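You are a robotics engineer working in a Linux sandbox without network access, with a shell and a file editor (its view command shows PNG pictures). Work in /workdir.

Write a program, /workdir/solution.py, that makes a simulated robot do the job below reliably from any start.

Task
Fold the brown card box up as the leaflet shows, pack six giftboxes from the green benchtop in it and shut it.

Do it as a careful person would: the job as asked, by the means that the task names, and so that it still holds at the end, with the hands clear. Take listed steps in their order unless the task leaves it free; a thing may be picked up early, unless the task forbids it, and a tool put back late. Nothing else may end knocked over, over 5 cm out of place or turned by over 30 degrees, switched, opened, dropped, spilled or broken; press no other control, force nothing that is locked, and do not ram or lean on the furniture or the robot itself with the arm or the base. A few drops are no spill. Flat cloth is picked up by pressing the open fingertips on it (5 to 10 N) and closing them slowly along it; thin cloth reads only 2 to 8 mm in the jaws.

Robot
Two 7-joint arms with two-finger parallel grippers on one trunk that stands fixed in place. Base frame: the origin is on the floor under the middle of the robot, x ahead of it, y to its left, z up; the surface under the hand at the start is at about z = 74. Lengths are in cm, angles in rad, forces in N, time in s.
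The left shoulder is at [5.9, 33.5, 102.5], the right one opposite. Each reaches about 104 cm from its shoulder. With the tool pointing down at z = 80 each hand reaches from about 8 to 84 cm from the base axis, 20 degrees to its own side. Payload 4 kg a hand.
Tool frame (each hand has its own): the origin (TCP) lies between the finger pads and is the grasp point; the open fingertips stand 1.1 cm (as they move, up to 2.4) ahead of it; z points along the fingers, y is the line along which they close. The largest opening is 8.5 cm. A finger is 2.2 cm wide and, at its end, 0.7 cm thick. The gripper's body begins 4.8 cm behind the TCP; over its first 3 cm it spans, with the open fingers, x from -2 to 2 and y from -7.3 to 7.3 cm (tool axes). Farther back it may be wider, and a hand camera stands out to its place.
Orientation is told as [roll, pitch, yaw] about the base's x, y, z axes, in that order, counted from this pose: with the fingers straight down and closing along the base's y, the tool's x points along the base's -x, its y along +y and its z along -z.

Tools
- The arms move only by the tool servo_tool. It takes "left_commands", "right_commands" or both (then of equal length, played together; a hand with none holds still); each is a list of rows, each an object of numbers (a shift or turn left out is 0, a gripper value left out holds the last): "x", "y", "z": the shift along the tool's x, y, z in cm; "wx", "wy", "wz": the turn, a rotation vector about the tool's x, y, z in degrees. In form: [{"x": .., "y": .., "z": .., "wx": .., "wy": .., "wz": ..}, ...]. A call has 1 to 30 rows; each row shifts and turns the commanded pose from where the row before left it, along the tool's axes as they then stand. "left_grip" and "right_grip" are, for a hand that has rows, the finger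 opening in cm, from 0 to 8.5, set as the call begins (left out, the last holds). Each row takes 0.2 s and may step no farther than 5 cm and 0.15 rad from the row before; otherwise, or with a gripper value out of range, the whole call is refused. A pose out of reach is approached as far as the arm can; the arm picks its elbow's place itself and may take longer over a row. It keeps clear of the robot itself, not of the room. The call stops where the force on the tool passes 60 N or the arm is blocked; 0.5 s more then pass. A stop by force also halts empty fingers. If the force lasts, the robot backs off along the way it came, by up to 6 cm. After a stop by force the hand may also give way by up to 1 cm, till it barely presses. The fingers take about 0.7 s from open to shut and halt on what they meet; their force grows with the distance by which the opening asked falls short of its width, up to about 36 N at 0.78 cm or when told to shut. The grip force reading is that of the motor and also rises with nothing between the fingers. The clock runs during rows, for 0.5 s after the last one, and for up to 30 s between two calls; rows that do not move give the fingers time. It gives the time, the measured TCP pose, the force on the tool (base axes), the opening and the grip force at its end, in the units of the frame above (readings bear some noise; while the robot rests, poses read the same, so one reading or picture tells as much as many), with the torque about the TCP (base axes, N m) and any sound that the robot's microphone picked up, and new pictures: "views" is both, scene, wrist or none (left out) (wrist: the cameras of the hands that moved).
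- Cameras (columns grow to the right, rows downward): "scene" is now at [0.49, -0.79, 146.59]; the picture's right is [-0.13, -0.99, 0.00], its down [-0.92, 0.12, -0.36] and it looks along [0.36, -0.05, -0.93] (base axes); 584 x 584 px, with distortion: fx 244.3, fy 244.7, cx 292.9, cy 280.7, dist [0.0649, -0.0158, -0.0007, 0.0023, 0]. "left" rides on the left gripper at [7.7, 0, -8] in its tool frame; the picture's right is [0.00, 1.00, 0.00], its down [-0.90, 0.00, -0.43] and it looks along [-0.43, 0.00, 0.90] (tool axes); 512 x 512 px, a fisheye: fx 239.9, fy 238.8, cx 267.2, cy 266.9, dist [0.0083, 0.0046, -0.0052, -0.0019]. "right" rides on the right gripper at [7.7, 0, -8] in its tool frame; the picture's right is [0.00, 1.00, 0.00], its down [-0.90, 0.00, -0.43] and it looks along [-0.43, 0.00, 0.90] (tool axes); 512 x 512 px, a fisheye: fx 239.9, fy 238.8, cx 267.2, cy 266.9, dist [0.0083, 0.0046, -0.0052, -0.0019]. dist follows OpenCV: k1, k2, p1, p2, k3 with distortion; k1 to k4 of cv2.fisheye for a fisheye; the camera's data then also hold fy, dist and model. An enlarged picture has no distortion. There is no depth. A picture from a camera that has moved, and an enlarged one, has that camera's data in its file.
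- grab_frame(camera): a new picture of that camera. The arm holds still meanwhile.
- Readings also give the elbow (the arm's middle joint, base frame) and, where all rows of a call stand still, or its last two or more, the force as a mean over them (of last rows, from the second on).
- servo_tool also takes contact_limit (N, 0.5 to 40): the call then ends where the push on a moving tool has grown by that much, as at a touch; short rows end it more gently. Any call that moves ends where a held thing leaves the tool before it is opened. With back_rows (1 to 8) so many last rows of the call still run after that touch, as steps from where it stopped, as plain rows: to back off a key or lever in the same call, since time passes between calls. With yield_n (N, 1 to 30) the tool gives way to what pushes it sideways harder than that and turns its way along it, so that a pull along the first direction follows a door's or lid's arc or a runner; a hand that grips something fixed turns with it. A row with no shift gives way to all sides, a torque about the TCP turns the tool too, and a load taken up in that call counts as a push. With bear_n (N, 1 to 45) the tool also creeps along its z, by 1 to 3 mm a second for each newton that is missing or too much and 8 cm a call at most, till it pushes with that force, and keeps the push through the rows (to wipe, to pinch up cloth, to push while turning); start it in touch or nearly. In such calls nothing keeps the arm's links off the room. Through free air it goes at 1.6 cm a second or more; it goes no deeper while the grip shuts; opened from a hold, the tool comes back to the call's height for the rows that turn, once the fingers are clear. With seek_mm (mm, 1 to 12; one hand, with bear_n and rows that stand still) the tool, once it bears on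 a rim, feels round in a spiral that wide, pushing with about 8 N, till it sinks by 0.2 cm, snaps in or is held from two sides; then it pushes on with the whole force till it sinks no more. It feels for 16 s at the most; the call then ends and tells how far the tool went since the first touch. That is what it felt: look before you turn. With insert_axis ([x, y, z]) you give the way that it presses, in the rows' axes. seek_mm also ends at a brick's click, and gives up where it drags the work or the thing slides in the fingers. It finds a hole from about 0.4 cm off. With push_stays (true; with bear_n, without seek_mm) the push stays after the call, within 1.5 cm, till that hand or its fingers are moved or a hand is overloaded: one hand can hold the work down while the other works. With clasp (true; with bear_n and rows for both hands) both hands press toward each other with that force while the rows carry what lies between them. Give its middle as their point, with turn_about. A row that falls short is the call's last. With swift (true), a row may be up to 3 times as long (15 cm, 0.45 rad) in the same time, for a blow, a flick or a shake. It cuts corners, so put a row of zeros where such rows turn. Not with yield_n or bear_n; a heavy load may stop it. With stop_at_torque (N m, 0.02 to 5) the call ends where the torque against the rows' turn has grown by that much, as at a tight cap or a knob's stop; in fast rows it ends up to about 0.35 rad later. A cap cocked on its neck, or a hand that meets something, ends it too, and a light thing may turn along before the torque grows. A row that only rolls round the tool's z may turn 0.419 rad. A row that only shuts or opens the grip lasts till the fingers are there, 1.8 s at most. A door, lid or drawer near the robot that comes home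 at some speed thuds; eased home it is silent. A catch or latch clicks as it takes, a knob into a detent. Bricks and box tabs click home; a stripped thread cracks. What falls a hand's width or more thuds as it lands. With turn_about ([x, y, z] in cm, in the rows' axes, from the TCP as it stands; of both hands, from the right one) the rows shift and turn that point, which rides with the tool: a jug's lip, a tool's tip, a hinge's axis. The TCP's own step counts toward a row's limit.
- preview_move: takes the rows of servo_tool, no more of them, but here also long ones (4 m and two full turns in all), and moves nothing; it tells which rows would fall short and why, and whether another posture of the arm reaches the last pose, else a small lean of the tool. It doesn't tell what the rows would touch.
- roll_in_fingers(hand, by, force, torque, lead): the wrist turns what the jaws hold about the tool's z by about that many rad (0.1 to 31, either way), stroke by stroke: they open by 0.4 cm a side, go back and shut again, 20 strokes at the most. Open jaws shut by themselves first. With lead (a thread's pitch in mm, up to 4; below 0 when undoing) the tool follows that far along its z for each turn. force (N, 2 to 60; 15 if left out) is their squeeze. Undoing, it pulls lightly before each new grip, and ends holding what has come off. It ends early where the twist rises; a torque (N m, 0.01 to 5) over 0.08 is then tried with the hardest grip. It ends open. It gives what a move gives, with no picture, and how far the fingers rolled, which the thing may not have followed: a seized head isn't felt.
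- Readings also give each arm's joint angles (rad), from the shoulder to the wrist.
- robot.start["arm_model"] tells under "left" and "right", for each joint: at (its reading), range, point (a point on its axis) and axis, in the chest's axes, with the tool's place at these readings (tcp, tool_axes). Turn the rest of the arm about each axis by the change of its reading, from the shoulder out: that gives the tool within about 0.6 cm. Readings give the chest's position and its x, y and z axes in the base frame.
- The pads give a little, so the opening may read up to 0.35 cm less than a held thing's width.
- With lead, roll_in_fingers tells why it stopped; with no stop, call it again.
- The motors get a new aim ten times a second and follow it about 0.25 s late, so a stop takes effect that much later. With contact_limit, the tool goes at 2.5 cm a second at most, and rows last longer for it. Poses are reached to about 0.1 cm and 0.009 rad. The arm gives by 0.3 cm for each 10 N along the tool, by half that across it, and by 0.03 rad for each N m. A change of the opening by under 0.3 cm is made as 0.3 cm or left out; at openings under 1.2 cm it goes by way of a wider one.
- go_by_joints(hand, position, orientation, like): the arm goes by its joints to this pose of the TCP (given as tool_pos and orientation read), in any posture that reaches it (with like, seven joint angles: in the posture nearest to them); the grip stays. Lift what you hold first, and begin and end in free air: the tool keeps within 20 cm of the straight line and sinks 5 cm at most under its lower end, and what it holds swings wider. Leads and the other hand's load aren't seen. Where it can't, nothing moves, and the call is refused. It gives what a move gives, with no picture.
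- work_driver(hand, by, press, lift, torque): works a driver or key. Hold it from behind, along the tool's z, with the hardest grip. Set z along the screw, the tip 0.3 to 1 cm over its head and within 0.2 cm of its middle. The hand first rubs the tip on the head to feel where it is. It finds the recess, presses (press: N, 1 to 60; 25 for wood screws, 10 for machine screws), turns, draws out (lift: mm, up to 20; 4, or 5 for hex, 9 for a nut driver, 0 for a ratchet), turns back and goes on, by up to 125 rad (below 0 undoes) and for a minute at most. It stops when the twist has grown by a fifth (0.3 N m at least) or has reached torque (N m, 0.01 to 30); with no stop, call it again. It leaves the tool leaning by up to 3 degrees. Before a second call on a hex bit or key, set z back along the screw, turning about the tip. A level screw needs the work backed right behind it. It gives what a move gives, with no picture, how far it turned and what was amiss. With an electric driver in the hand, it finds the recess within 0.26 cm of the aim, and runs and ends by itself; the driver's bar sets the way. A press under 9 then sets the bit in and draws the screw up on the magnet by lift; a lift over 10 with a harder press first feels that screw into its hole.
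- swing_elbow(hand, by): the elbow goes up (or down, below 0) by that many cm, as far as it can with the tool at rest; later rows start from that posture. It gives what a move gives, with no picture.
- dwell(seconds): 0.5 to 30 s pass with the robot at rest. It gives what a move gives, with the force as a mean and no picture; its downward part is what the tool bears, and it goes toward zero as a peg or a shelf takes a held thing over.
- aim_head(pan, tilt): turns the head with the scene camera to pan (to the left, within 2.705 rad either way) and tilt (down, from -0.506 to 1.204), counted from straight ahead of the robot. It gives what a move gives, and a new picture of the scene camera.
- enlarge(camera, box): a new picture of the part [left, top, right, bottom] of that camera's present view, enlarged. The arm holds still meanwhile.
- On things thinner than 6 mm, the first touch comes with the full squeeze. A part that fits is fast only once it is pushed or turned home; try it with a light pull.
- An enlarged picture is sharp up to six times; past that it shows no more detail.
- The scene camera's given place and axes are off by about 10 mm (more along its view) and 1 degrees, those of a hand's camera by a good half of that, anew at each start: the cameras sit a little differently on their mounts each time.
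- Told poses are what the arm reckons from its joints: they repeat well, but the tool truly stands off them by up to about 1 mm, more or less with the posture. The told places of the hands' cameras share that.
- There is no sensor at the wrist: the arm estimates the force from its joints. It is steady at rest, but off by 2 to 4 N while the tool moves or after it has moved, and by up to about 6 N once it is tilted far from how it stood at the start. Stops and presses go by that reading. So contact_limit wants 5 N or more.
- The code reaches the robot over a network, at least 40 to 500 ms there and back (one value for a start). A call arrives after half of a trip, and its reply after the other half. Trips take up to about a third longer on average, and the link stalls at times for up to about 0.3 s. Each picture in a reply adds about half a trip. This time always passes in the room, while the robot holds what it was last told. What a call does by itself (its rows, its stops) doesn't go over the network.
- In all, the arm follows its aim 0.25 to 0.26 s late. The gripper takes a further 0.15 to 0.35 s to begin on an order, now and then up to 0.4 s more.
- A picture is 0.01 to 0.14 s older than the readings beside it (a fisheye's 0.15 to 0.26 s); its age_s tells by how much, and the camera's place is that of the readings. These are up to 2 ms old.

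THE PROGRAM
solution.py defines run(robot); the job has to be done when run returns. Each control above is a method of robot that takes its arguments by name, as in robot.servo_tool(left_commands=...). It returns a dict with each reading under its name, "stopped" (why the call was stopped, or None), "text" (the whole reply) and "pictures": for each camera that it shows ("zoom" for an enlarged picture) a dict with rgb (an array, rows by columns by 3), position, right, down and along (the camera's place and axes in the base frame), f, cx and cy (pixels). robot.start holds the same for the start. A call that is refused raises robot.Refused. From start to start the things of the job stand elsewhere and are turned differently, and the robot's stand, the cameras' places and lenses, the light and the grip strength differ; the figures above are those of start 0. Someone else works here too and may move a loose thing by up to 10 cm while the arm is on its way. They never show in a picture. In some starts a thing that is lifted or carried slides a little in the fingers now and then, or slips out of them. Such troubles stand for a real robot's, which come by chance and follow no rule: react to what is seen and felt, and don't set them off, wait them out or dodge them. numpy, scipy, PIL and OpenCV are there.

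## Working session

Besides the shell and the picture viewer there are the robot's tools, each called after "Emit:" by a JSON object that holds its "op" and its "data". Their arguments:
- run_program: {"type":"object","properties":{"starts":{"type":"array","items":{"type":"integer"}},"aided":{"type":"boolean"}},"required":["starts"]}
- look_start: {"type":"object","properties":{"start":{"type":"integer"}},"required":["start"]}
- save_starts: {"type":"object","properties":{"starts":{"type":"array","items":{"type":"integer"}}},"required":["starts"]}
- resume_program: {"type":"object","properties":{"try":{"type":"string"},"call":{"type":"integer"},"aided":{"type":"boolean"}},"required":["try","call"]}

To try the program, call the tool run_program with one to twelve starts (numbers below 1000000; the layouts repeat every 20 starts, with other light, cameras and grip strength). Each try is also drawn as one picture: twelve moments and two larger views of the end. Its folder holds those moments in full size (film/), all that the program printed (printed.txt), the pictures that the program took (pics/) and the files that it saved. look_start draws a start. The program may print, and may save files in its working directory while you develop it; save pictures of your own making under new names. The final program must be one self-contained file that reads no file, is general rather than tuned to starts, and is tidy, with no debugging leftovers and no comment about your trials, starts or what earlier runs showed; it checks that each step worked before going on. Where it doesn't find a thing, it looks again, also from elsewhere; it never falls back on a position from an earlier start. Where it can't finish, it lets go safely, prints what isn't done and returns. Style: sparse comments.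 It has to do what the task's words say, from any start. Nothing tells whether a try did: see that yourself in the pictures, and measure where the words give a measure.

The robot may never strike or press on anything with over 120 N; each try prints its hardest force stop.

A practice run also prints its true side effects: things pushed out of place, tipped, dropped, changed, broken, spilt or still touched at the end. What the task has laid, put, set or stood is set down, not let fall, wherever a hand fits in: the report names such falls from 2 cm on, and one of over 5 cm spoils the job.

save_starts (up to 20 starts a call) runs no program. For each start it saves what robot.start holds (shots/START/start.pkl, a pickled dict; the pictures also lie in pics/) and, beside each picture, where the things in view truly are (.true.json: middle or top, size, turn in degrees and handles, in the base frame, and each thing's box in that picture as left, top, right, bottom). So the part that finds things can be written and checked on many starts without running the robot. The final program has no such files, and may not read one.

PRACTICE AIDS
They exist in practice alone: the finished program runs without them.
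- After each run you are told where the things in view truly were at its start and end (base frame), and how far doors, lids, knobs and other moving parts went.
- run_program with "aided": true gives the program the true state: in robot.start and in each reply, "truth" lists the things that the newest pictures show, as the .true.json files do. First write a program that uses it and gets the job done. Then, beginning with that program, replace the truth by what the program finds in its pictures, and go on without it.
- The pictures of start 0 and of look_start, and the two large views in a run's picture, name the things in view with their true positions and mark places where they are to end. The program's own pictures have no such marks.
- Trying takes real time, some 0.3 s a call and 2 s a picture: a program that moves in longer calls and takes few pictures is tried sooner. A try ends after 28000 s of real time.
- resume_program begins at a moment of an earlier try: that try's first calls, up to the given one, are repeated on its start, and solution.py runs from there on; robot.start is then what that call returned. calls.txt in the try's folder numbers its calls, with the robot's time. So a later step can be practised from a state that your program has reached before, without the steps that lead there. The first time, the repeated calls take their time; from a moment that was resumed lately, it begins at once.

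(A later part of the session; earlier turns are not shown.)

```bash
cd /workdir; cat > tools_show.py <<'E'
import json,glob
for s in range(20):
    seen={}
    for c in ['scene','left','right']:
        d=json.load(open(f'shots/{s}/pics/000_{c}.true.json'))
        for t in d['things']:
            k=(t['name'],tuple(t.get('centre',t.get('top'))))
            seen[k]=t
    print('---',s)
    for k,t in sorted(seen.items()):
        if t['name'] in('brown card box','giftbox','brown card box inside') or s<2: print({a:b for a,b in t.items() if a!='box'})
E
python3 tools_show.py | cut -c1-260; python3 - <<'E'
from PIL import Image
for k in range(2):
  W=Image.new('RGB',(584*4,584*3))
  for i in range(10):
    W.paste(Image.open(f'/workdir/shots/{k*10+i}/pics/000_scene.png'),(584*(i%4),584*(i//4)))
  W.save(f'/workdir/pics/all{k}.png')
E
```

```text
--- 0
{'name': 'brown card box', 'centre': [42.2, 2.9, 74.1], 'size': [20.3, 14.3, 0.3], 'yaw': -91.0, 'tilt': 0, 'foot_top_z': [74.0, 74.3]}
{'name': 'brown card box back wall', 'centre': [51.3, 2.8, 74.1], 'moves': 'turns', 'axis': [-0.02, -1.0, 0.0], 'pivot': [49.4, 2.8, 74.1], 'now': -0.0, 'shut_open': [90.0, 0.0]}
{'name': 'brown card box inside', 'top': [42.4, 2.9, 74.3], 'size': [17.6, 10.6], 'yaw': -91.0}
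{'name': 'brown card box left back ear', 'centre': [51.5, 14.8, 74.1], 'handles': [[53.1, 14.0, 74.1]], 'moves': 'turns', 'axis': [-0.02, -1.0, 0.0], 'pivot': [49.3, 15.0, 74.1], 'now': 0.0, 'shut_open': [90.0, 0.0]}
{'name': 'brown card box left side', 'centre': [42.5, 15.0, 74.1], 'moves': 'turns', 'axis': [1.0, -0.02, 0.0], 'pivot': [42.4, 13.1, 74.1], 'now': 0.0, 'shut_open': [90.0, 0.0]}
{'name': 'brown card box lid', 'centre': [59.9, 2.6, 74.1], 'moves': 'turns', 'axis': [-0.02, -1.0, 0.0], 'pivot': [53.3, 2.7, 74.1], 'now': 0.0, 'shut_open': [90.0, 0.0]}
{'name': 'brown card box right back ear', 'centre': [51.0, -9.3, 74.1], 'handles': [[52.7, -9.0, 74.1]], 'moves': 'turns', 'axis': [-0.02, -1.0, 0.0], 'pivot': [48.8, -9.4, 74.1], 'now': 0.0, 'shut_open': [90.0, 0.0]}
{'name': 'brown card box right front ear', 'centre': [32.7, -9.0, 74.1], 'handles': [[30.9, -8.5, 74.1]], 'moves': 'turns', 'axis': [0.02, 1.0, 0.0], 'pivot': [35.2, -9.1, 74.1], 'now': 0.0, 'shut_open': [90.0, 0.0]}
{'name': 'brown card box right lid wing', 'centre': [60.0, -8.6, 74.1], 'handles': [[60.8, -9.4, 74.1]], 'moves': 'turns', 'axis': [-1.0, 0.02, 0.0], 'pivot': [59.8, -7.1, 74.1], 'now': 0.0, 'shut_open': [90.0, 0.0]}
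{'name': 'brown card box right side', 'centre': [42.0, -9.2, 74.1], 'moves': 'turns', 'axis': [-1.0, 0.02, 0.0], 'pivot': [42.0, -7.2, 74.1], 'now': 0.0, 'shut_open': [90.0, 0.0]}
{'name': 'giftbox', 'centre': [28.6, 23.1, 74.8], 'size': [4.2, 4.2, 1.6], 'yaw': -115.0, 'tilt': 0, 'foot_top_z': [74.0, 75.6]}
{'name': 'giftbox', 'centre': [29.4, -20.5, 74.8], 'size': [4.2, 4.2, 1.6], 'yaw': -96.0, 'tilt': 0, 'foot_top_z': [74.0, 75.6]}
{'name': 'giftbox', 'centre': [38.8, -16.4, 74.8], 'size': [4.2, 4.2, 1.6], 'yaw': -116.0, 'tilt': 0, 'foot_top_z': [74.0, 75.6]}
{'name': 'giftbox', 'centre': [42.4, 23.7, 74.8], 'size': [4.2, 4.2, 1.6], 'yaw': -90.0, 'tilt': 0, 'foot_top_z': [74.0, 75.6]}
{'name': 'giftbox', 'centre': [51.0, 22.2, 74.8], 'size': [4.2, 4.2, 1.6], 'yaw': -61.0, 'tilt': 0, 'foot_top_z': [74.0, 75.6]}
{'name': 'giftbox', 'centre': [52.7, -21.5, 74.8], 'size': [4.2, 4.2, 1.6], 'yaw': -63.0, 'tilt': 0, 'foot_top_z': [74.0, 75.6]}
--- 1
{'name': 'brown card box', 'centre': [38.3, -2.6, 74.1], 'size': [20.3, 14.3, 0.3], 'yaw': -74.0, 'tilt': 0, 'foot_top_z': [74.0, 74.3]}
{'name': 'brown card box back wall', 'centre': [47.1, -0.1, 74.1], 'moves': 'turns', 'axis': [0.28, -0.96, 0.0], 'pivot': [45.2, -0.6, 74.1], 'now': -0.0, 'shut_open': [90.0, 0.0]}
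{'name': 'brown card box inside', 'top': [38.5, -2.6, 74.3], 'size': [17.6, 10.6], 'yaw': -74.0}
{'name': 'brown card box left back ear', 'centre': [43.7, 11.5, 74.1], 'handles': [[45.5, 11.2, 74.1]], 'moves': 'turns', 'axis': [0.28, -0.96, 0.0], 'pivot': [41.5, 11.0, 74.1], 'now': 0.0, 'shut_open': [90.0, 0.0]}
{'name': 'brown card box left lid wing', 'centre': [52.5, 13.1, 74.1], 'handles': [[53.1, 14.1, 74.1]], 'moves': 'turns', 'axis': [0.96, 0.28, 0.0], 'pivot': [52.7, 11.6, 74.1], 'now': 0.0, 'shut_open': [90.0, 0.0]}
{'name': 'brown card box left side', 'centre': [35.0, 9.0, 74.1], 'moves': 'turns', 'axis': [0.96, 0.28, 0.0], 'pivot': [35.5, 7.1, 74.1], 'now': 0.0, 'shut_open': [90.0, 0.0]}
{'name': 'brown card box lid', 'centre': [55.4, 2.3, 74.1], 'moves': 'turns', 'axis': [0.28, -0.96, 0.0], 'pivot': [49.0, 0.4, 74.1], 'now': 0.0, 'shut_open': [90.0, 0.0]}
{'name': 'brown card box lid flap', 'centre': [63.2, 4.6, 74.1], 'handles': [[64.0, 4.8, 74.1]], 'moves': 'turns', 'axis': [0.28, -0.96, 0.0], 'pivot': [61.7, 4.1, 74.1], 'now': 0.0, 'shut_open': [90.0, 0.0]}
{'name': 'brown card box right back ear', 'centre': [50.4, -11.7, 74.1], 'handles': [[51.8, -10.9, 74.1]], 'moves': 'turns', 'axis': [0.28, -0.96, 0.0], 'pivot': [48.3, -12.4, 74.1], 'now': 0.0, 'shut_open': [90.0, 0.0]}
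{'name': 'brown card box right side', 'centre': [41.7, -14.3, 74.1], 'moves': 'turns', 'axis': [-0.96, -0.28, 0.0], 'pivot': [41.1, -12.4, 74.1], 'now': 0.0, 'shut_open': [90.0, 0.0]}
{'name': 'giftbox', 'centre': [24.5, -25.0, 74.8], 'size': [4.2, 4.2, 1.6], 'yaw': -63.0, 'tilt': 0, 'foot_top_z': [74.0, 75.6]}
{'name': 'giftbox', 'centre': [30.3, 20.3, 74.8], 'size': [4.2, 4.2, 1.6], 'yaw': -69.0, 'tilt': 0, 'foot_top_z': [74.0, 75.6]}
{'name': 'giftbox', 'centre': [37.0, 19.7, 74.8], 'size': [4.2, 4.2, 1.6], 'yaw': -82.0, 'tilt': 0, 'foot_top_z': [74.0, 75.6]}
{'name': 'giftbox', 'centre': [42.3, -32.3, 74.8], 'size': [4.2, 4.2, 1.6], 'yaw': -53.0, 'tilt': 0, 'foot_top_z': [74.0, 75.6]}
{'name': 'giftbox', 'centre': [48.8, 20.1, 74.8], 'size': [4.2, 4.2, 1.6], 'yaw': -81.0, 'tilt': 0, 'foot_top_z': [74.0, 75.6]}
{'name': 'giftbox', 'centre': [49.8, -19.8, 74.8], 'size': [4.2, 4.2, 1.6], 'yaw': -105.0, 'tilt': 0, 'foot_top_z': [74.0, 75.6]}
--- 2
{'name': 'brown card box', 'centre': [44.3, 9.2, 74.1], 'size': [20.3, 14.3, 0.3], 'yaw': -93.0, 'tilt': 0, 'foot_top_z': [74.0, 74.3]}
{'name': 'brown card box inside', 'top': [44.5, 9.2, 74.3], 'size': [17.6, 10.6], 'yaw': -93.0}
{'name': 'giftbox', 'centre': [37.0, 33.9, 74.8], 'size': [4.2, 4.2, 1.6], 'yaw': -98.0, 'tilt': 0, 'foot_top_z': [74.0, 75.6]}
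{'name': 'giftbox', 'centre': [41.5, -12.2, 74.8], 'size': [4.2, 4.2, 1.6], 'yaw': -105.0, 'tilt': 0, 'foot_top_z': [74.0, 75.6]}
{'name': 'giftbox', 'centre': [46.6, 36.4, 74.8], 'size': [4.2, 4.2, 1.6], 'yaw': -100.0, 'tilt': 0, 'foot_top_z': [74.0, 75.6]}
{'name': 'giftbox', 'centre': [48.8, -11.7, 74.8], 'size': [4.2, 4.2, 1.6], 'yaw': -72.0, 'tilt': 0, 'foot_top_z': [74.0, 75.6]}
{'name': 'giftbox', 'centre': [57.4, -9.1, 74.8], 'size': [4.2, 4.2, 1.6], 'yaw': -89.0, 'tilt': 0, 'foot_top_z': [74.0, 75.6]}
{'name': 'giftbox', 'centre': [64.8, 29.7, 74.8], 'size': [4.2, 4.2, 1.6], 'yaw': -51.0, 'tilt': 0, 'foot_top_z': [74.0, 75.6]}
--- 3
{'name': 'brown card box', 'centre': [51.9, -7.4, 74.1], 'size': [20.3, 14.3, 0.3], 'yaw': -101.0, 'tilt': 0, 'foot_top_z': [74.0, 74.3]}
{'name': 'brown card box inside', 'top': [52.1, -7.4, 74.3], 'size': [17.6, 10.6], 'yaw': -101.0}
{'name': 'giftbox', 'centre': [38.8, 15.4, 74.8], 'size': [4.2, 4.2, 1.6], 'yaw': -97.0, 'tilt': 0, 'foot_top_z': [74.0, 75.6]}
{'name': 'giftbox', 'centre': [46.7, -25.7, 74.8], 'size': [4.2, 4.2, 1.6], 'yaw': -110.0, 'tilt': 0, 'foot_top_z': [74.0, 75.6]}
{'name': 'giftbox', 'centre': [49.1, 14.9, 74.8], 'size': [4.2, 4.2, 1.6], 'yaw': -68.0, 'tilt': 0, 'foot_top_z': [74.0, 75.6]}
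{'name': 'giftbox', 'centre': [57.7, -32.7, 74.8], 'size': [4.2, 4.2, 1.6], 'yaw': -94.0, 'tilt': 0, 'foot_top_z': [74.0, 75.6]}
{'name': 'giftbox', 'centre': [61.5, -26.5, 74.8], 'size': [4.2, 4.2, 1.6], 'yaw': -87.0, 'tilt': 0, 'foot_top_z': [74.0, 75.6]}
{'name': 'giftbox', 'centre': [68.2, 7.6, 74.8], 'size': [4.2, 4.2, 1.6], 'yaw': -95.0, 'tilt': 0, 'foot_top_z': [74.0, 75.6]}
--- 4
{'name': 'brown card box', 'centre': [48.1, -3.3, 74.1], 'size': [20.3, 14.3, 0.3], 'yaw': -96.0, 'tilt': 0, 'foot_top_z': [74.0, 74.3]}
{'name': 'brown card box inside', 'top': [48.2, -3.4, 74.3], 'size': [17.6, 10.6], 'yaw': -96.0}
{'name': 'giftbox', 'centre': [35.0, -22.8, 74.8], 'size': [4.2, 4.2, 1.6], 'yaw': -115.0, 'tilt': 0, 'foot_top_z': [74.0, 75.6]}
{'name': 'giftbox', 'centre': [36.6, 20.5, 74.8], 'size': [4.2, 4.2, 1.6], 'yaw': -101.0, 'tilt': 0, 'foot_top_z': [74.0, 75.6]}
{'name': 'giftbox', 'centre': [45.9, -25.0, 74.8], 'size': [4.2, 4.2, 1.6], 'yaw': -94.0, 'tilt': 0, 'foot_top_z': [74.0, 75.6]}
{'name': 'giftbox', 'centre': [47.2, 18.7, 74.8], 'size': [4.2, 4.2, 1.6], 'yaw': -69.0, 'tilt': 0, 'foot_top_z': [74.0, 75.6]}
{'name': 'giftbox', 'centre': [58.4, -23.4, 74.8], 'size': [4.2, 4.2, 1.6], 'yaw': -107.0, 'tilt': 0, 'foot_top_z': [74.0, 75.6]}
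{'name': 'giftbox', 'centre': [61.3, 13.0, 74.8], 'size': [4.2, 4.2, 1.6], 'yaw': -88.0, 'tilt': 0, 'foot_top_z': [74.0, 75.6]}
--- 5
{'name': 'brown card box', 'centre': [39.4, -1.3, 74.1], 'size': [20.3, 14.3, 0.3], 'yaw': -69.0, 'tilt': 0, 'foot_top_z': [74.0, 74.3]}
{'name': 'brown card box inside', 'top': [39.5, -1.3, 74.3], 'size': [17.6, 10.6], 'yaw': -69.0}
{'name': 'giftbox', 'centre': [32.2, -24.7, 74.8], 'size': [4.2, 4.2, 1.6], 'yaw': -78.0, 'tilt': 0, 'foot_top_z': [74.0, 75.6]}
{'name': 'giftbox', 'centre': [33.0, 26.0, 74.8], 'size': [4.2, 4.2, 1.6], 'yaw': -73.0, 'tilt': 0, 'foot_top_z': [74.0, 75.6]}
{'name': 'giftbox', 'centre': [40.9, -22.8, 74.8], 'size': [4.2, 4.2, 1.6], 'yaw': -126.0, 'tilt': 0, 'foot_top_z': [74.0, 75.6]}
{'name': 'giftbox', 'centre': [44.5, 24.6, 74.8], 'size': [4.2, 4.2, 1.6], 'yaw': -85.0, 'tilt': 0, 'foot_top_z': [74.0, 75.6]}
{'name': 'giftbox', 'centre': [53.5, 22.2, 74.8], 'size': [4.2, 4.2, 1.6], 'yaw': -60.0, 'tilt': 0, 'foot_top_z': [74.0, 75.6]}
{'name': 'giftbox', 'centre': [56.3, -20.2, 74.8], 'size': [4.2, 4.2, 1.6], 'yaw': -101.0, 'tilt': 0, 'foot_top_z': [74.0, 75.6]}
--- 6
{'name': 'brown card box', 'centre': [38.1, 7.0, 74.1], 'size': [20.3, 14.3, 0.3], 'yaw': -111.0, 'tilt': 0, 'foot_top_z': [74.0, 74.3]}
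{'name': 'brown card box inside', 'top': [38.2, 7.0, 74.3], 'size': [17.6, 10.6], 'yaw': -111.0}
{'name': 'giftbox', 'centre': [29.3, 28.8, 74.8], 'size': [4.2, 4.2, 1.6], 'yaw': -76.0, 'tilt': 0, 'foot_top_z': [74.0, 75.6]}
{'name': 'giftbox', 'centre': [31.1, -16.6, 74.8], 'size': [4.2, 4.2, 1.6], 'yaw': -72.0, 'tilt': 0, 'foot_top_z': [74.0, 75.6]}
{'name': 'giftbox', 'centre': [42.0, -13.8, 74.8], 'size': [4.2, 4.2, 1.6], 'yaw': -113.0, 'tilt': 0, 'foot_top_z': [74.0, 75.6]}
{'name': 'giftbox', 'centre': [42.0, 26.6, 74.8], 'size': [4.2, 4.2, 1.6], 'yaw': -67.0, 'tilt': 0, 'foot_top_z': [74.0, 75.6]}
{'name': 'giftbox', 'centre': [47.1, -22.5, 74.8], 'size': [4.2, 4.2, 1.6], 'yaw': -85.0, 'tilt': 0, 'foot_top_z': [74.0, 75.6]}
{'name': 'giftbox', 'centre': [51.6, 28.6, 74.8], 'size': [4.2, 4.2, 1.6], 'yaw': -105.0, 'tilt': 0, 'foot_top_z': [74.0, 75.6]}
--- 7
{'name': 'brown card box', 'centre': [43.0, 8.8, 74.1], 'size': [20.3, 14.3, 0.3], 'yaw': -80.0, 'tilt': 0, 'foot_top_z': [74.0, 74.3]}
{'name': 'brown card box inside', 'top': [43.2, 8.8, 74.3], 'size': [17.6, 10.6], 'yaw': -80.0}
{'name': 'giftbox', 'centre': [28.8, 28.6, 74.8], 'size': [4.2, 4.2, 1.6], 'yaw': -114.0, 'tilt': 0, 'foot_top_z': [74.0, 75.6]}
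{'name': 'giftbox', 'centre': [34.9, -15.5, 74.8], 'size': [4.2, 4.2, 1.6], 'yaw': -103.0, 'tilt': 0, 'foot_top_z': [74.0, 75.6]}
{'name': 'giftbox', 'centre': [39.7, 29.8, 74.8], 'size': [4.2, 4.2, 1.6], 'yaw': -84.0, 'tilt': 0, 'foot_top_z': [74.0, 75.6]}
{'name': 'giftbox', 'centre': [44.5, -21.3, 74.8], 'size': [4.2, 4.2, 1.6], 'yaw': -107.0, 'tilt': 0, 'foot_top_z': [74.0, 75.6]}
{'name': 'giftbox', 'centre': [48.9, 32.5, 74.8], 'size': [4.2, 4.2, 1.6], 'yaw': -73.0, 'tilt': 0, 'foot_top_z': [74.0, 75.6]}
{'name': 'giftbox', 'centre': [60.5, -8.2, 74.8], 'size': [4.2, 4.2, 1.6], 'yaw': -106.0, 'tilt': 0, 'foot_top_z': [74.0, 75.6]}
--- 8
{'name': 'brown card box', 'centre': [49.4, -4.4, 74.1], 'size': [20.3, 14.3, 0.3], 'yaw': -84.0, 'tilt': 0, 'foot_top_z': [74.0, 74.3]}
{'name': 'brown card box inside', 'top': [49.6, -4.3, 74.3], 'size': [17.6, 10.6], 'yaw': -84.0}
{'name': 'giftbox', 'centre': [35.7, -24.0, 74.8], 'size': [4.2, 4.2, 1.6], 'yaw': -82.0, 'tilt': 0, 'foot_top_z': [74.0, 75.6]}
{'name': 'giftbox', 'centre': [42.0, 14.5, 74.8], 'size': [4.2, 4.2, 1.6], 'yaw': -91.0, 'tilt': 0, 'foot_top_z': [74.0, 75.6]}
{'name': 'giftbox', 'centre': [42.9, -25.6, 74.8], 'size': [4.2, 4.2, 1.6], 'yaw': -115.0, 'tilt': 0, 'foot_top_z': [74.0, 75.6]}
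{'name': 'giftbox', 'centre': [49.2, 20.9, 74.8], 'size': [4.2, 4.2, 1.6], 'yaw': -125.0, 'tilt': 0, 'foot_top_z': [74.0, 75.6]}
{'name': 'giftbox', 'centre': [56.2, -23.7, 74.8], 'size': [4.2, 4.2, 1.6], 'yaw': -62.0, 'tilt': 0, 'foot_top_z': [74.0, 75.6]}
{'name': 'giftbox', 'centre': [56.6, 23.5, 74.8], 'size': [4.2, 4.2, 1.6], 'yaw': -111.0, 'tilt': 0, 'foot_top_z': [74.0, 75.6]}
--- 9
{'name': 'brown card box', 'centre': [55.6, 6.5, 74.1], 'size': [20.3, 14.3, 0.3], 'yaw': -94.0, 'tilt': 0, 'foot_top_z': [74.0, 74.3]}
{'name': 'brown card box inside', 'top': [55.8, 6.5, 74.3], 'size': [17.6, 10.6], 'yaw': -94.0}
{'name': 'giftbox', 'centre': [38.5, 25.6, 74.8], 'size': [4.2, 4.2, 1.6], 'yaw': -114.0, 'tilt': 0, 'foot_top_z': [74.0, 75.6]}
{'name': 'giftbox', 'centre': [43.2, -17.2, 74.8], 'size': [4.2, 4.2, 1.6], 'yaw': -99.0, 'tilt': 0, 'foot_top_z': [74.0, 75.6]}
{'name': 'giftbox', 'centre': [53.2, 30.7, 74.8], 'size': [4.2, 4.2, 1.6], 'yaw': -97.0, 'tilt': 0, 'foot_top_z': [74.0, 75.6]}
{'name': 'giftbox', 'centre': [55.2, -16.3, 74.8], 'size': [4.2, 4.2, 1.6], 'yaw': -98.0, 'tilt': 0, 'foot_top_z': [74.0, 75.6]}
{'name': 'giftbox', 'centre': [65.4, 30.1, 74.8], 'size': [4.2, 4.2, 1.6], 'yaw': -76.0, 'tilt': 0, 'foot_top_z': [74.0, 75.6]}
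{'name': 'giftbox', 'centre': [68.6, -12.1, 74.8], 'size': [4.2, 4.2, 1.6], 'yaw': -89.0, 'tilt': 0, 'foot_top_z': [74.0, 75.6]}
--- 10
{'name': 'brown card box', 'centre': [35.6, -7.8, 74.1], 'size': [20.3, 14.3, 0.3], 'yaw': -80.0, 'tilt': 0, 'foot_top_z': [74.0, 74.3]}
{'name': 'brown card box inside', 'top': [35.8, -7.8, 74.3], 'size': [17.6, 10.6], 'yaw': -80.0}
{'name': 'giftbox', 'centre': [24.4, 9.0, 74.8], 'size': [4.2, 4.2, 1.6], 'yaw': -95.0, 'tilt': 0, 'foot_top_z': [74.0, 75.6]}
{'name': 'giftbox', 'centre': [29.2, -29.6, 74.8], 'size': [4.2, 4.2, 1.6], 'yaw': -102.0, 'tilt': 0, 'foot_top_z': [74.0, 75.6]}
{'name': 'giftbox', 'centre': [36.1, 17.5, 74.8], 'size': [4.2, 4.2, 1.6], 'yaw': -108.0, 'tilt': 0, 'foot_top_z': [74.0, 75.6]}
{'name': 'giftbox', 'centre': [37.5, -28.8, 74.8], 'size': [4.2, 4.2, 1.6], 'yaw': -106.0, 'tilt': 0, 'foot_top_z': [74.0, 75.6]}
{'name': 'giftbox', 'centre': [46.0, -29.6, 74.8], 'size': [4.2, 4.2, 1.6], 'yaw': -122.0, 'tilt': 0, 'foot_top_z': [74.0, 75.6]}
{'name': 'giftbox', 'centre': [55.7, 16.6, 74.8], 'size': [4.2, 4.2, 1.6], 'yaw': -110.0, 'tilt': 0, 'foot_top_z': [74.0, 75.6]}
--- 11
{'name': 'brown card box', 'centre': [49.0, -8.2, 74.1], 'size': [20.3, 14.3, 0.3], 'yaw': -79.0, 'tilt': 0, 'foot_top_z': [74.0, 74.3]}
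{'name': 'brown card box inside', 'top': [49.2, -8.2, 74.3], 'size': [17.6, 10.6], 'yaw': -79.0}
{'name': 'giftbox', 'centre': [42.1, -34.5, 74.8], 'size': [4.2, 4.2, 1.6], 'yaw': -120.0, 'tilt': 0, 'foot_top_z': [74.0, 75.6]}
{'name': 'giftbox', 'centre': [44.2, 15.4, 74.8], 'size': [4.2, 4.2, 1.6], 'yaw': -99.0, 'tilt': 0, 'foot_top_z': [74.0, 75.6]}
{'name': 'giftbox', 'centre': [49.3, -27.9, 74.8], 'size': [4.2, 4.2, 1.6], 'yaw': -76.0, 'tilt': 0, 'foot_top_z': [74.0, 75.6]}
{'name': 'giftbox', 'centre': [53.1, 15.0, 74.8], 'size': [4.2, 4.2, 1.6], 'yaw': -95.0, 'tilt': 0, 'foot_top_z': [74.0, 75.6]}
{'name': 'giftbox', 'centre': [58.4, -27.6, 74.8], 'size': [4.2, 4.2, 1.6], 'yaw': -72.0, 'tilt': 0, 'foot_top_z': [74.0, 75.6]}
{'name': 'giftbox', 'centre': [59.6, 14.0, 74.8], 'size': [4.2, 4.2, 1.6], 'yaw': -95.0, 'tilt': 0, 'foot_top_z': [74.0, 75.6]}
--- 12
{'name': 'brown card box', 'centre': [50.3, 2.7, 74.1], 'size': [20.3, 14.3, 0.3], 'yaw': -105.0, 'tilt': 0, 'foot_top_z': [74.0, 74.3]}
{'name': 'brown card box inside', 'top': [50.5, 2.7, 74.3], 'size': [17.6, 10.6], 'yaw': -105.0}
{'name': 'giftbox', 'centre': [38.9, -20.4, 74.8], 'size': [4.2, 4.2, 1.6], 'yaw': -58.0, 'tilt': 0, 'foot_top_z': [74.0, 75.6]}
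{'name': 'giftbox', 'centre': [45.8, 27.0, 74.8], 'size': [4.2, 4.2, 1.6], 'yaw': -107.0, 'tilt': 0, 'foot_top_z': [74.0, 75.6]}
{'name': 'giftbox', 'centre': [47.2, -25.0, 74.8], 'size': [4.2, 4.2, 1.6], 'yaw': -77.0, 'tilt': 0, 'foot_top_z': [74.0, 75.6]}
{'name': 'giftbox', 'centre': [54.1, 21.9, 74.8], 'size': [4.2, 4.2, 1.6], 'yaw': -96.0, 'tilt': 0, 'foot_top_z': [74.0, 75.6]}
{'name': 'giftbox', 'centre': [56.3, -20.8, 74.8], 'size': [4.2, 4.2, 1.6], 'yaw': -85.0, 'tilt': 0, 'foot_top_z': [74.0, 75.6]}
{'name': 'giftbox', 'centre': [67.4, 23.9, 74.8], 'size': [4.2, 4.2, 1.6], 'yaw': -66.0, 'tilt': 0, 'foot_top_z': [74.0, 75.6]}
--- 13
{'name': 'brown card box', 'centre': [37.5, 0.0, 74.1], 'size': [20.3, 14.3, 0.3], 'yaw': -84.0, 'tilt': 0, 'foot_top_z': [74.0, 74.3]}
{'name': 'brown card box inside', 'top': [37.6, 0.0, 74.3], 'size': [17.6, 10.6], 'yaw': -84.0}
{'name': 'giftbox', 'centre': [28.1, -23.2, 74.8], 'size': [4.2, 4.2, 1.6], 'yaw': -69.0, 'tilt': 0, 'foot_top_z': [74.0, 75.6]}
{'name': 'giftbox', 'centre': [30.2, 24.2, 74.8], 'size': [4.2, 4.2, 1.6], 'yaw': -126.0, 'tilt': 0, 'foot_top_z': [74.0, 75.6]}
{'name': 'giftbox', 'centre': [38.2, -20.3, 74.8], 'size': [4.2, 4.2, 1.6], 'yaw': -106.0, 'tilt': 0, 'foot_top_z': [74.0, 75.6]}
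{'name': 'giftbox', 'centre': [38.2, 26.0, 74.8], 'size': [4.2, 4.2, 1.6], 'yaw': -91.0, 'tilt': 0, 'foot_top_z': [74.0, 75.6]}
{'name': 'giftbox', 'centre': [47.7, 24.6, 74.8], 'size': [4.2, 4.2, 1.6], 'yaw': -79.0, 'tilt': 0, 'foot_top_z': [74.0, 75.6]}
{'name': 'giftbox', 'centre': [57.5, -19.9, 74.8], 'size': [4.2, 4.2, 1.6], 'yaw': -57.0, 'tilt': 0, 'foot_top_z': [74.0, 75.6]}
--- 14
{'name': 'brown card box', 'centre': [53.5, 8.0, 74.1], 'size': [20.3, 14.3, 0.3], 'yaw': -99.0, 'tilt': 0, 'foot_top_z': [74.0, 74.3]}
{'name': 'brown card box inside', 'top': [53.7, 8.0, 74.3], 'size': [17.6, 10.6], 'yaw': -99.0}
{'name': 'giftbox', 'centre': [41.9, 35.6, 74.8], 'size': [4.2, 4.2, 1.6], 'yaw': -126.0, 'tilt': 0, 'foot_top_z': [74.0, 75.6]}
{'name': 'giftbox', 'centre': [42.2, -9.6, 74.8], 'size': [4.2, 4.2, 1.6], 'yaw': -98.0, 'tilt': 0, 'foot_top_z': [74.0, 75.6]}
{'name': 'giftbox', 'centre': [46.6, 27.7, 74.8], 'size': [4.2, 4.2, 1.6], 'yaw': -105.0, 'tilt': 0, 'foot_top_z': [74.0, 75.6]}
{'name': 'giftbox', 'centre': [54.0, -13.1, 74.8], 'size': [4.2, 4.2, 1.6], 'yaw': -101.0, 'tilt': 0, 'foot_top_z': [74.0, 75.6]}
{'name': 'giftbox', 'centre': [60.9, 26.4, 74.8], 'size': [4.2, 4.2, 1.6], 'yaw': -105.0, 'tilt': 0, 'foot_top_z': [74.0, 75.6]}
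{'name': 'giftbox', 'centre': [64.0, -12.3, 74.8], 'size': [4.2, 4.2, 1.6], 'yaw': -109.0, 'tilt': 0, 'foot_top_z': [74.0, 75.6]}
--- 15
{'name': 'brown card box', 'centre': [51.0, 4.5, 74.1], 'size': [20.3, 14.3, 0.3], 'yaw': -110.0, 'tilt': 0, 'foot_top_z': [74.0, 74.3]}
{'name': 'brown card box inside', 'top': [51.1, 4.5, 74.3], 'size': [17.6, 10.6], 'yaw': -110.0}
{'name': 'giftbox', 'centre': [41.1, 27.9, 74.8], 'size': [4.2, 4.2, 1.6], 'yaw': -83.0, 'tilt': 0, 'foot_top_z': [74.0, 75.6]}
{'name': 'giftbox', 'centre': [45.8, -15.8, 74.8], 'size': [4.2, 4.2, 1.6], 'yaw': -88.0, 'tilt': 0, 'foot_top_z': [74.0, 75.6]}
{'name': 'giftbox', 'centre': [48.7, 27.0, 74.8], 'size': [4.2, 4.2, 1.6], 'yaw': -81.0, 'tilt': 0, 'foot_top_z': [74.0, 75.6]}
{'name': 'giftbox', 'centre': [54.7, -20.5, 74.8], 'size': [4.2, 4.2, 1.6], 'yaw': -79.0, 'tilt': 0, 'foot_top_z': [74.0, 75.6]}
{'name': 'giftbox', 'centre': [61.9, -18.5, 74.8], 'size': [4.2, 4.2, 1.6], 'yaw': -101.0, 'tilt': 0, 'foot_top_z': [74.0, 75.6]}
{'name': 'giftbox', 'centre': [68.4, 20.9, 74.8], 'size': [4.2, 4.2, 1.6], 'yaw': -93.0, 'tilt': 0, 'foot_top_z': [74.0, 75.6]}
--- 16
{'name': 'brown card box', 'centre': [38.1, 6.0, 74.1], 'size': [20.3, 14.3, 0.3], 'yaw': -101.0, 'tilt': 0, 'foot_top_z': [74.0, 74.3]}
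{'name': 'brown card box inside', 'top': [38.3, 5.9, 74.3], 'size': [17.6, 10.6], 'yaw': -101.0}
{'name': 'giftbox', 'centre': [26.5, 32.0, 74.8], 'size': [4.2, 4.2, 1.6], 'yaw': -82.0, 'tilt': 0, 'foot_top_z': [74.0, 75.6]}
{'name': 'giftbox', 'centre': [28.3, -11.8, 74.8], 'size': [4.2, 4.2, 1.6], 'yaw': -94.0, 'tilt': 0, 'foot_top_z': [74.0, 75.6]}
{'name': 'giftbox', 'centre': [34.8, 29.2, 74.8], 'size': [4.2, 4.2, 1.6], 'yaw': -80.0, 'tilt': 0, 'foot_top_z': [74.0, 75.6]}
{'name': 'giftbox', 'centre': [37.0, -14.2, 74.8], 'size': [4.2, 4.2, 1.6], 'yaw': -82.0, 'tilt': 0, 'foot_top_z': [74.0, 75.6]}
{'name': 'giftbox', 'centre': [40.4, 35.7, 74.8], 'size': [4.2, 4.2, 1.6], 'yaw': -106.0, 'tilt': 0, 'foot_top_z': [74.0, 75.6]}
{'name': 'giftbox', 'centre': [46.2, -16.3, 74.8], 'size': [4.2, 4.2, 1.6], 'yaw': -72.0, 'tilt': 0, 'foot_top_z': [74.0, 75.6]}
--- 17
{'name': 'brown card box', 'centre': [38.5, 0.0, 74.1], 'size': [20.3, 14.3, 0.3], 'yaw': -100.0, 'tilt': 0, 'foot_top_z': [74.0, 74.3]}
{'name': 'brown card box inside', 'top': [38.7, 0.0, 74.3], 'size': [17.6, 10.6], 'yaw': -100.0}
{'name': 'giftbox', 'centre': [24.3, 18.4, 74.8], 'size': [4.2, 4.2, 1.6], 'yaw': -115.0, 'tilt': 0, 'foot_top_z': [74.0, 75.6]}
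{'name': 'giftbox', 'centre': [25.5, -17.4, 74.8], 'size': [4.2, 4.2, 1.6], 'yaw': -93.0, 'tilt': 0, 'foot_top_z': [74.0, 75.6]}
{'name': 'giftbox', 'centre': [33.0, 20.2, 74.8], 'size': [4.2, 4.2, 1.6], 'yaw': -71.0, 'tilt': 0, 'foot_top_z': [74.0, 75.6]}
{'name': 'giftbox', 'centre': [36.3, -23.7, 74.8], 'size': [4.2, 4.2, 1.6], 'yaw': -76.0, 'tilt': 0, 'foot_top_z': [74.0, 75.6]}
{'name': 'giftbox', 'centre': [53.0, -20.1, 74.8], 'size': [4.2, 4.2, 1.6], 'yaw': -112.0, 'tilt': 0, 'foot_top_z': [74.0, 75.6]}
{'name': 'giftbox', 'centre': [58.6, 15.6, 74.8], 'size': [4.2, 4.2, 1.6], 'yaw': -103.0, 'tilt': 0, 'foot_top_z': [74.0, 75.6]}
--- 18
{'name': 'brown card box', 'centre': [47.1, -13.1, 74.1], 'size': [20.3, 14.3, 0.3], 'yaw': -63.0, 'tilt': 0, 'foot_top_z': [74.0, 74.3]}
{'name': 'brown card box inside', 'top': [47.2, -13.1, 74.3], 'size': [17.6, 10.6], 'yaw': -63.0}
{'name': 'giftbox', 'centre': [33.9, -34.0, 74.8], 'size': [4.2, 4.2, 1.6], 'yaw': -116.0, 'tilt': 0, 'foot_top_z': [74.0, 75.6]}
{'name': 'giftbox', 'centre': [35.4, 4.9, 74.8], 'size': [4.2, 4.2, 1.6], 'yaw': -74.0, 'tilt': 0, 'foot_top_z': [74.0, 75.6]}
{'name': 'giftbox', 'centre': [44.7, -34.4, 74.8], 'size': [4.2, 4.2, 1.6], 'yaw': -89.0, 'tilt': 0, 'foot_top_z': [74.0, 75.6]}
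{'name': 'giftbox', 'centre': [44.7, 10.0, 74.8], 'size': [4.2, 4.2, 1.6], 'yaw': -57.0, 'tilt': 0, 'foot_top_z': [74.0, 75.6]}
{'name': 'giftbox', 'centre': [53.4, 14.2, 74.8], 'size': [4.2, 4.2, 1.6], 'yaw': -87.0, 'tilt': 0, 'foot_top_z': [74.0, 75.6]}
{'name': 'giftbox', 'centre': [68.7, -21.1, 74.8], 'size': [4.2, 4.2, 1.6], 'yaw': -71.0, 'tilt': 0, 'foot_top_z': [74.0, 75.6]}
--- 19
{'name': 'brown card box', 'centre': [35.1, -9.0, 74.1], 'size': [20.3, 14.3, 0.3], 'yaw': -103.0, 'tilt': 0, 'foot_top_z': [74.0, 74.3]}
{'name': 'brown card box inside', 'top': [35.2, -9.1, 74.3], 'size': [17.6, 10.6], 'yaw': -103.0}
{'name': 'giftbox', 'centre': [24.9, 11.6, 74.8], 'size': [4.2, 4.2, 1.6], 'yaw': -61.0, 'tilt': 0, 'foot_top_z': [74.0, 75.6]}
{'name': 'giftbox', 'centre': [26.5, -27.2, 74.8], 'size': [4.2, 4.2, 1.6], 'yaw': -48.0, 'tilt': 0, 'foot_top_z': [74.0, 75.6]}
{'name': 'giftbox', 'centre': [33.0, 11.1, 74.8], 'size': [4.2, 4.2, 1.6], 'yaw': -58.0, 'tilt': 0, 'foot_top_z': [74.0, 75.6]}
{'name': 'giftbox', 'centre': [34.2, -36.1, 74.8], 'size': [4.2, 4.2, 1.6], 'yaw': -103.0, 'tilt': 0, 'foot_top_z': [74.0, 75.6]}
{'name': 'giftbox', 'centre': [40.9, -28.8, 74.8], 'size': [4.2, 4.2, 1.6], 'yaw': -102.0, 'tilt': 0, 'foot_top_z': [74.0, 75.6]}
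{'name': 'giftbox', 'centre': [43.6, 10.9, 74.8], 'size': [4.2, 4.2, 1.6], 'yaw': -55.0, 'tilt': 0, 'foot_top_z': [74.0, 75.6]}
```

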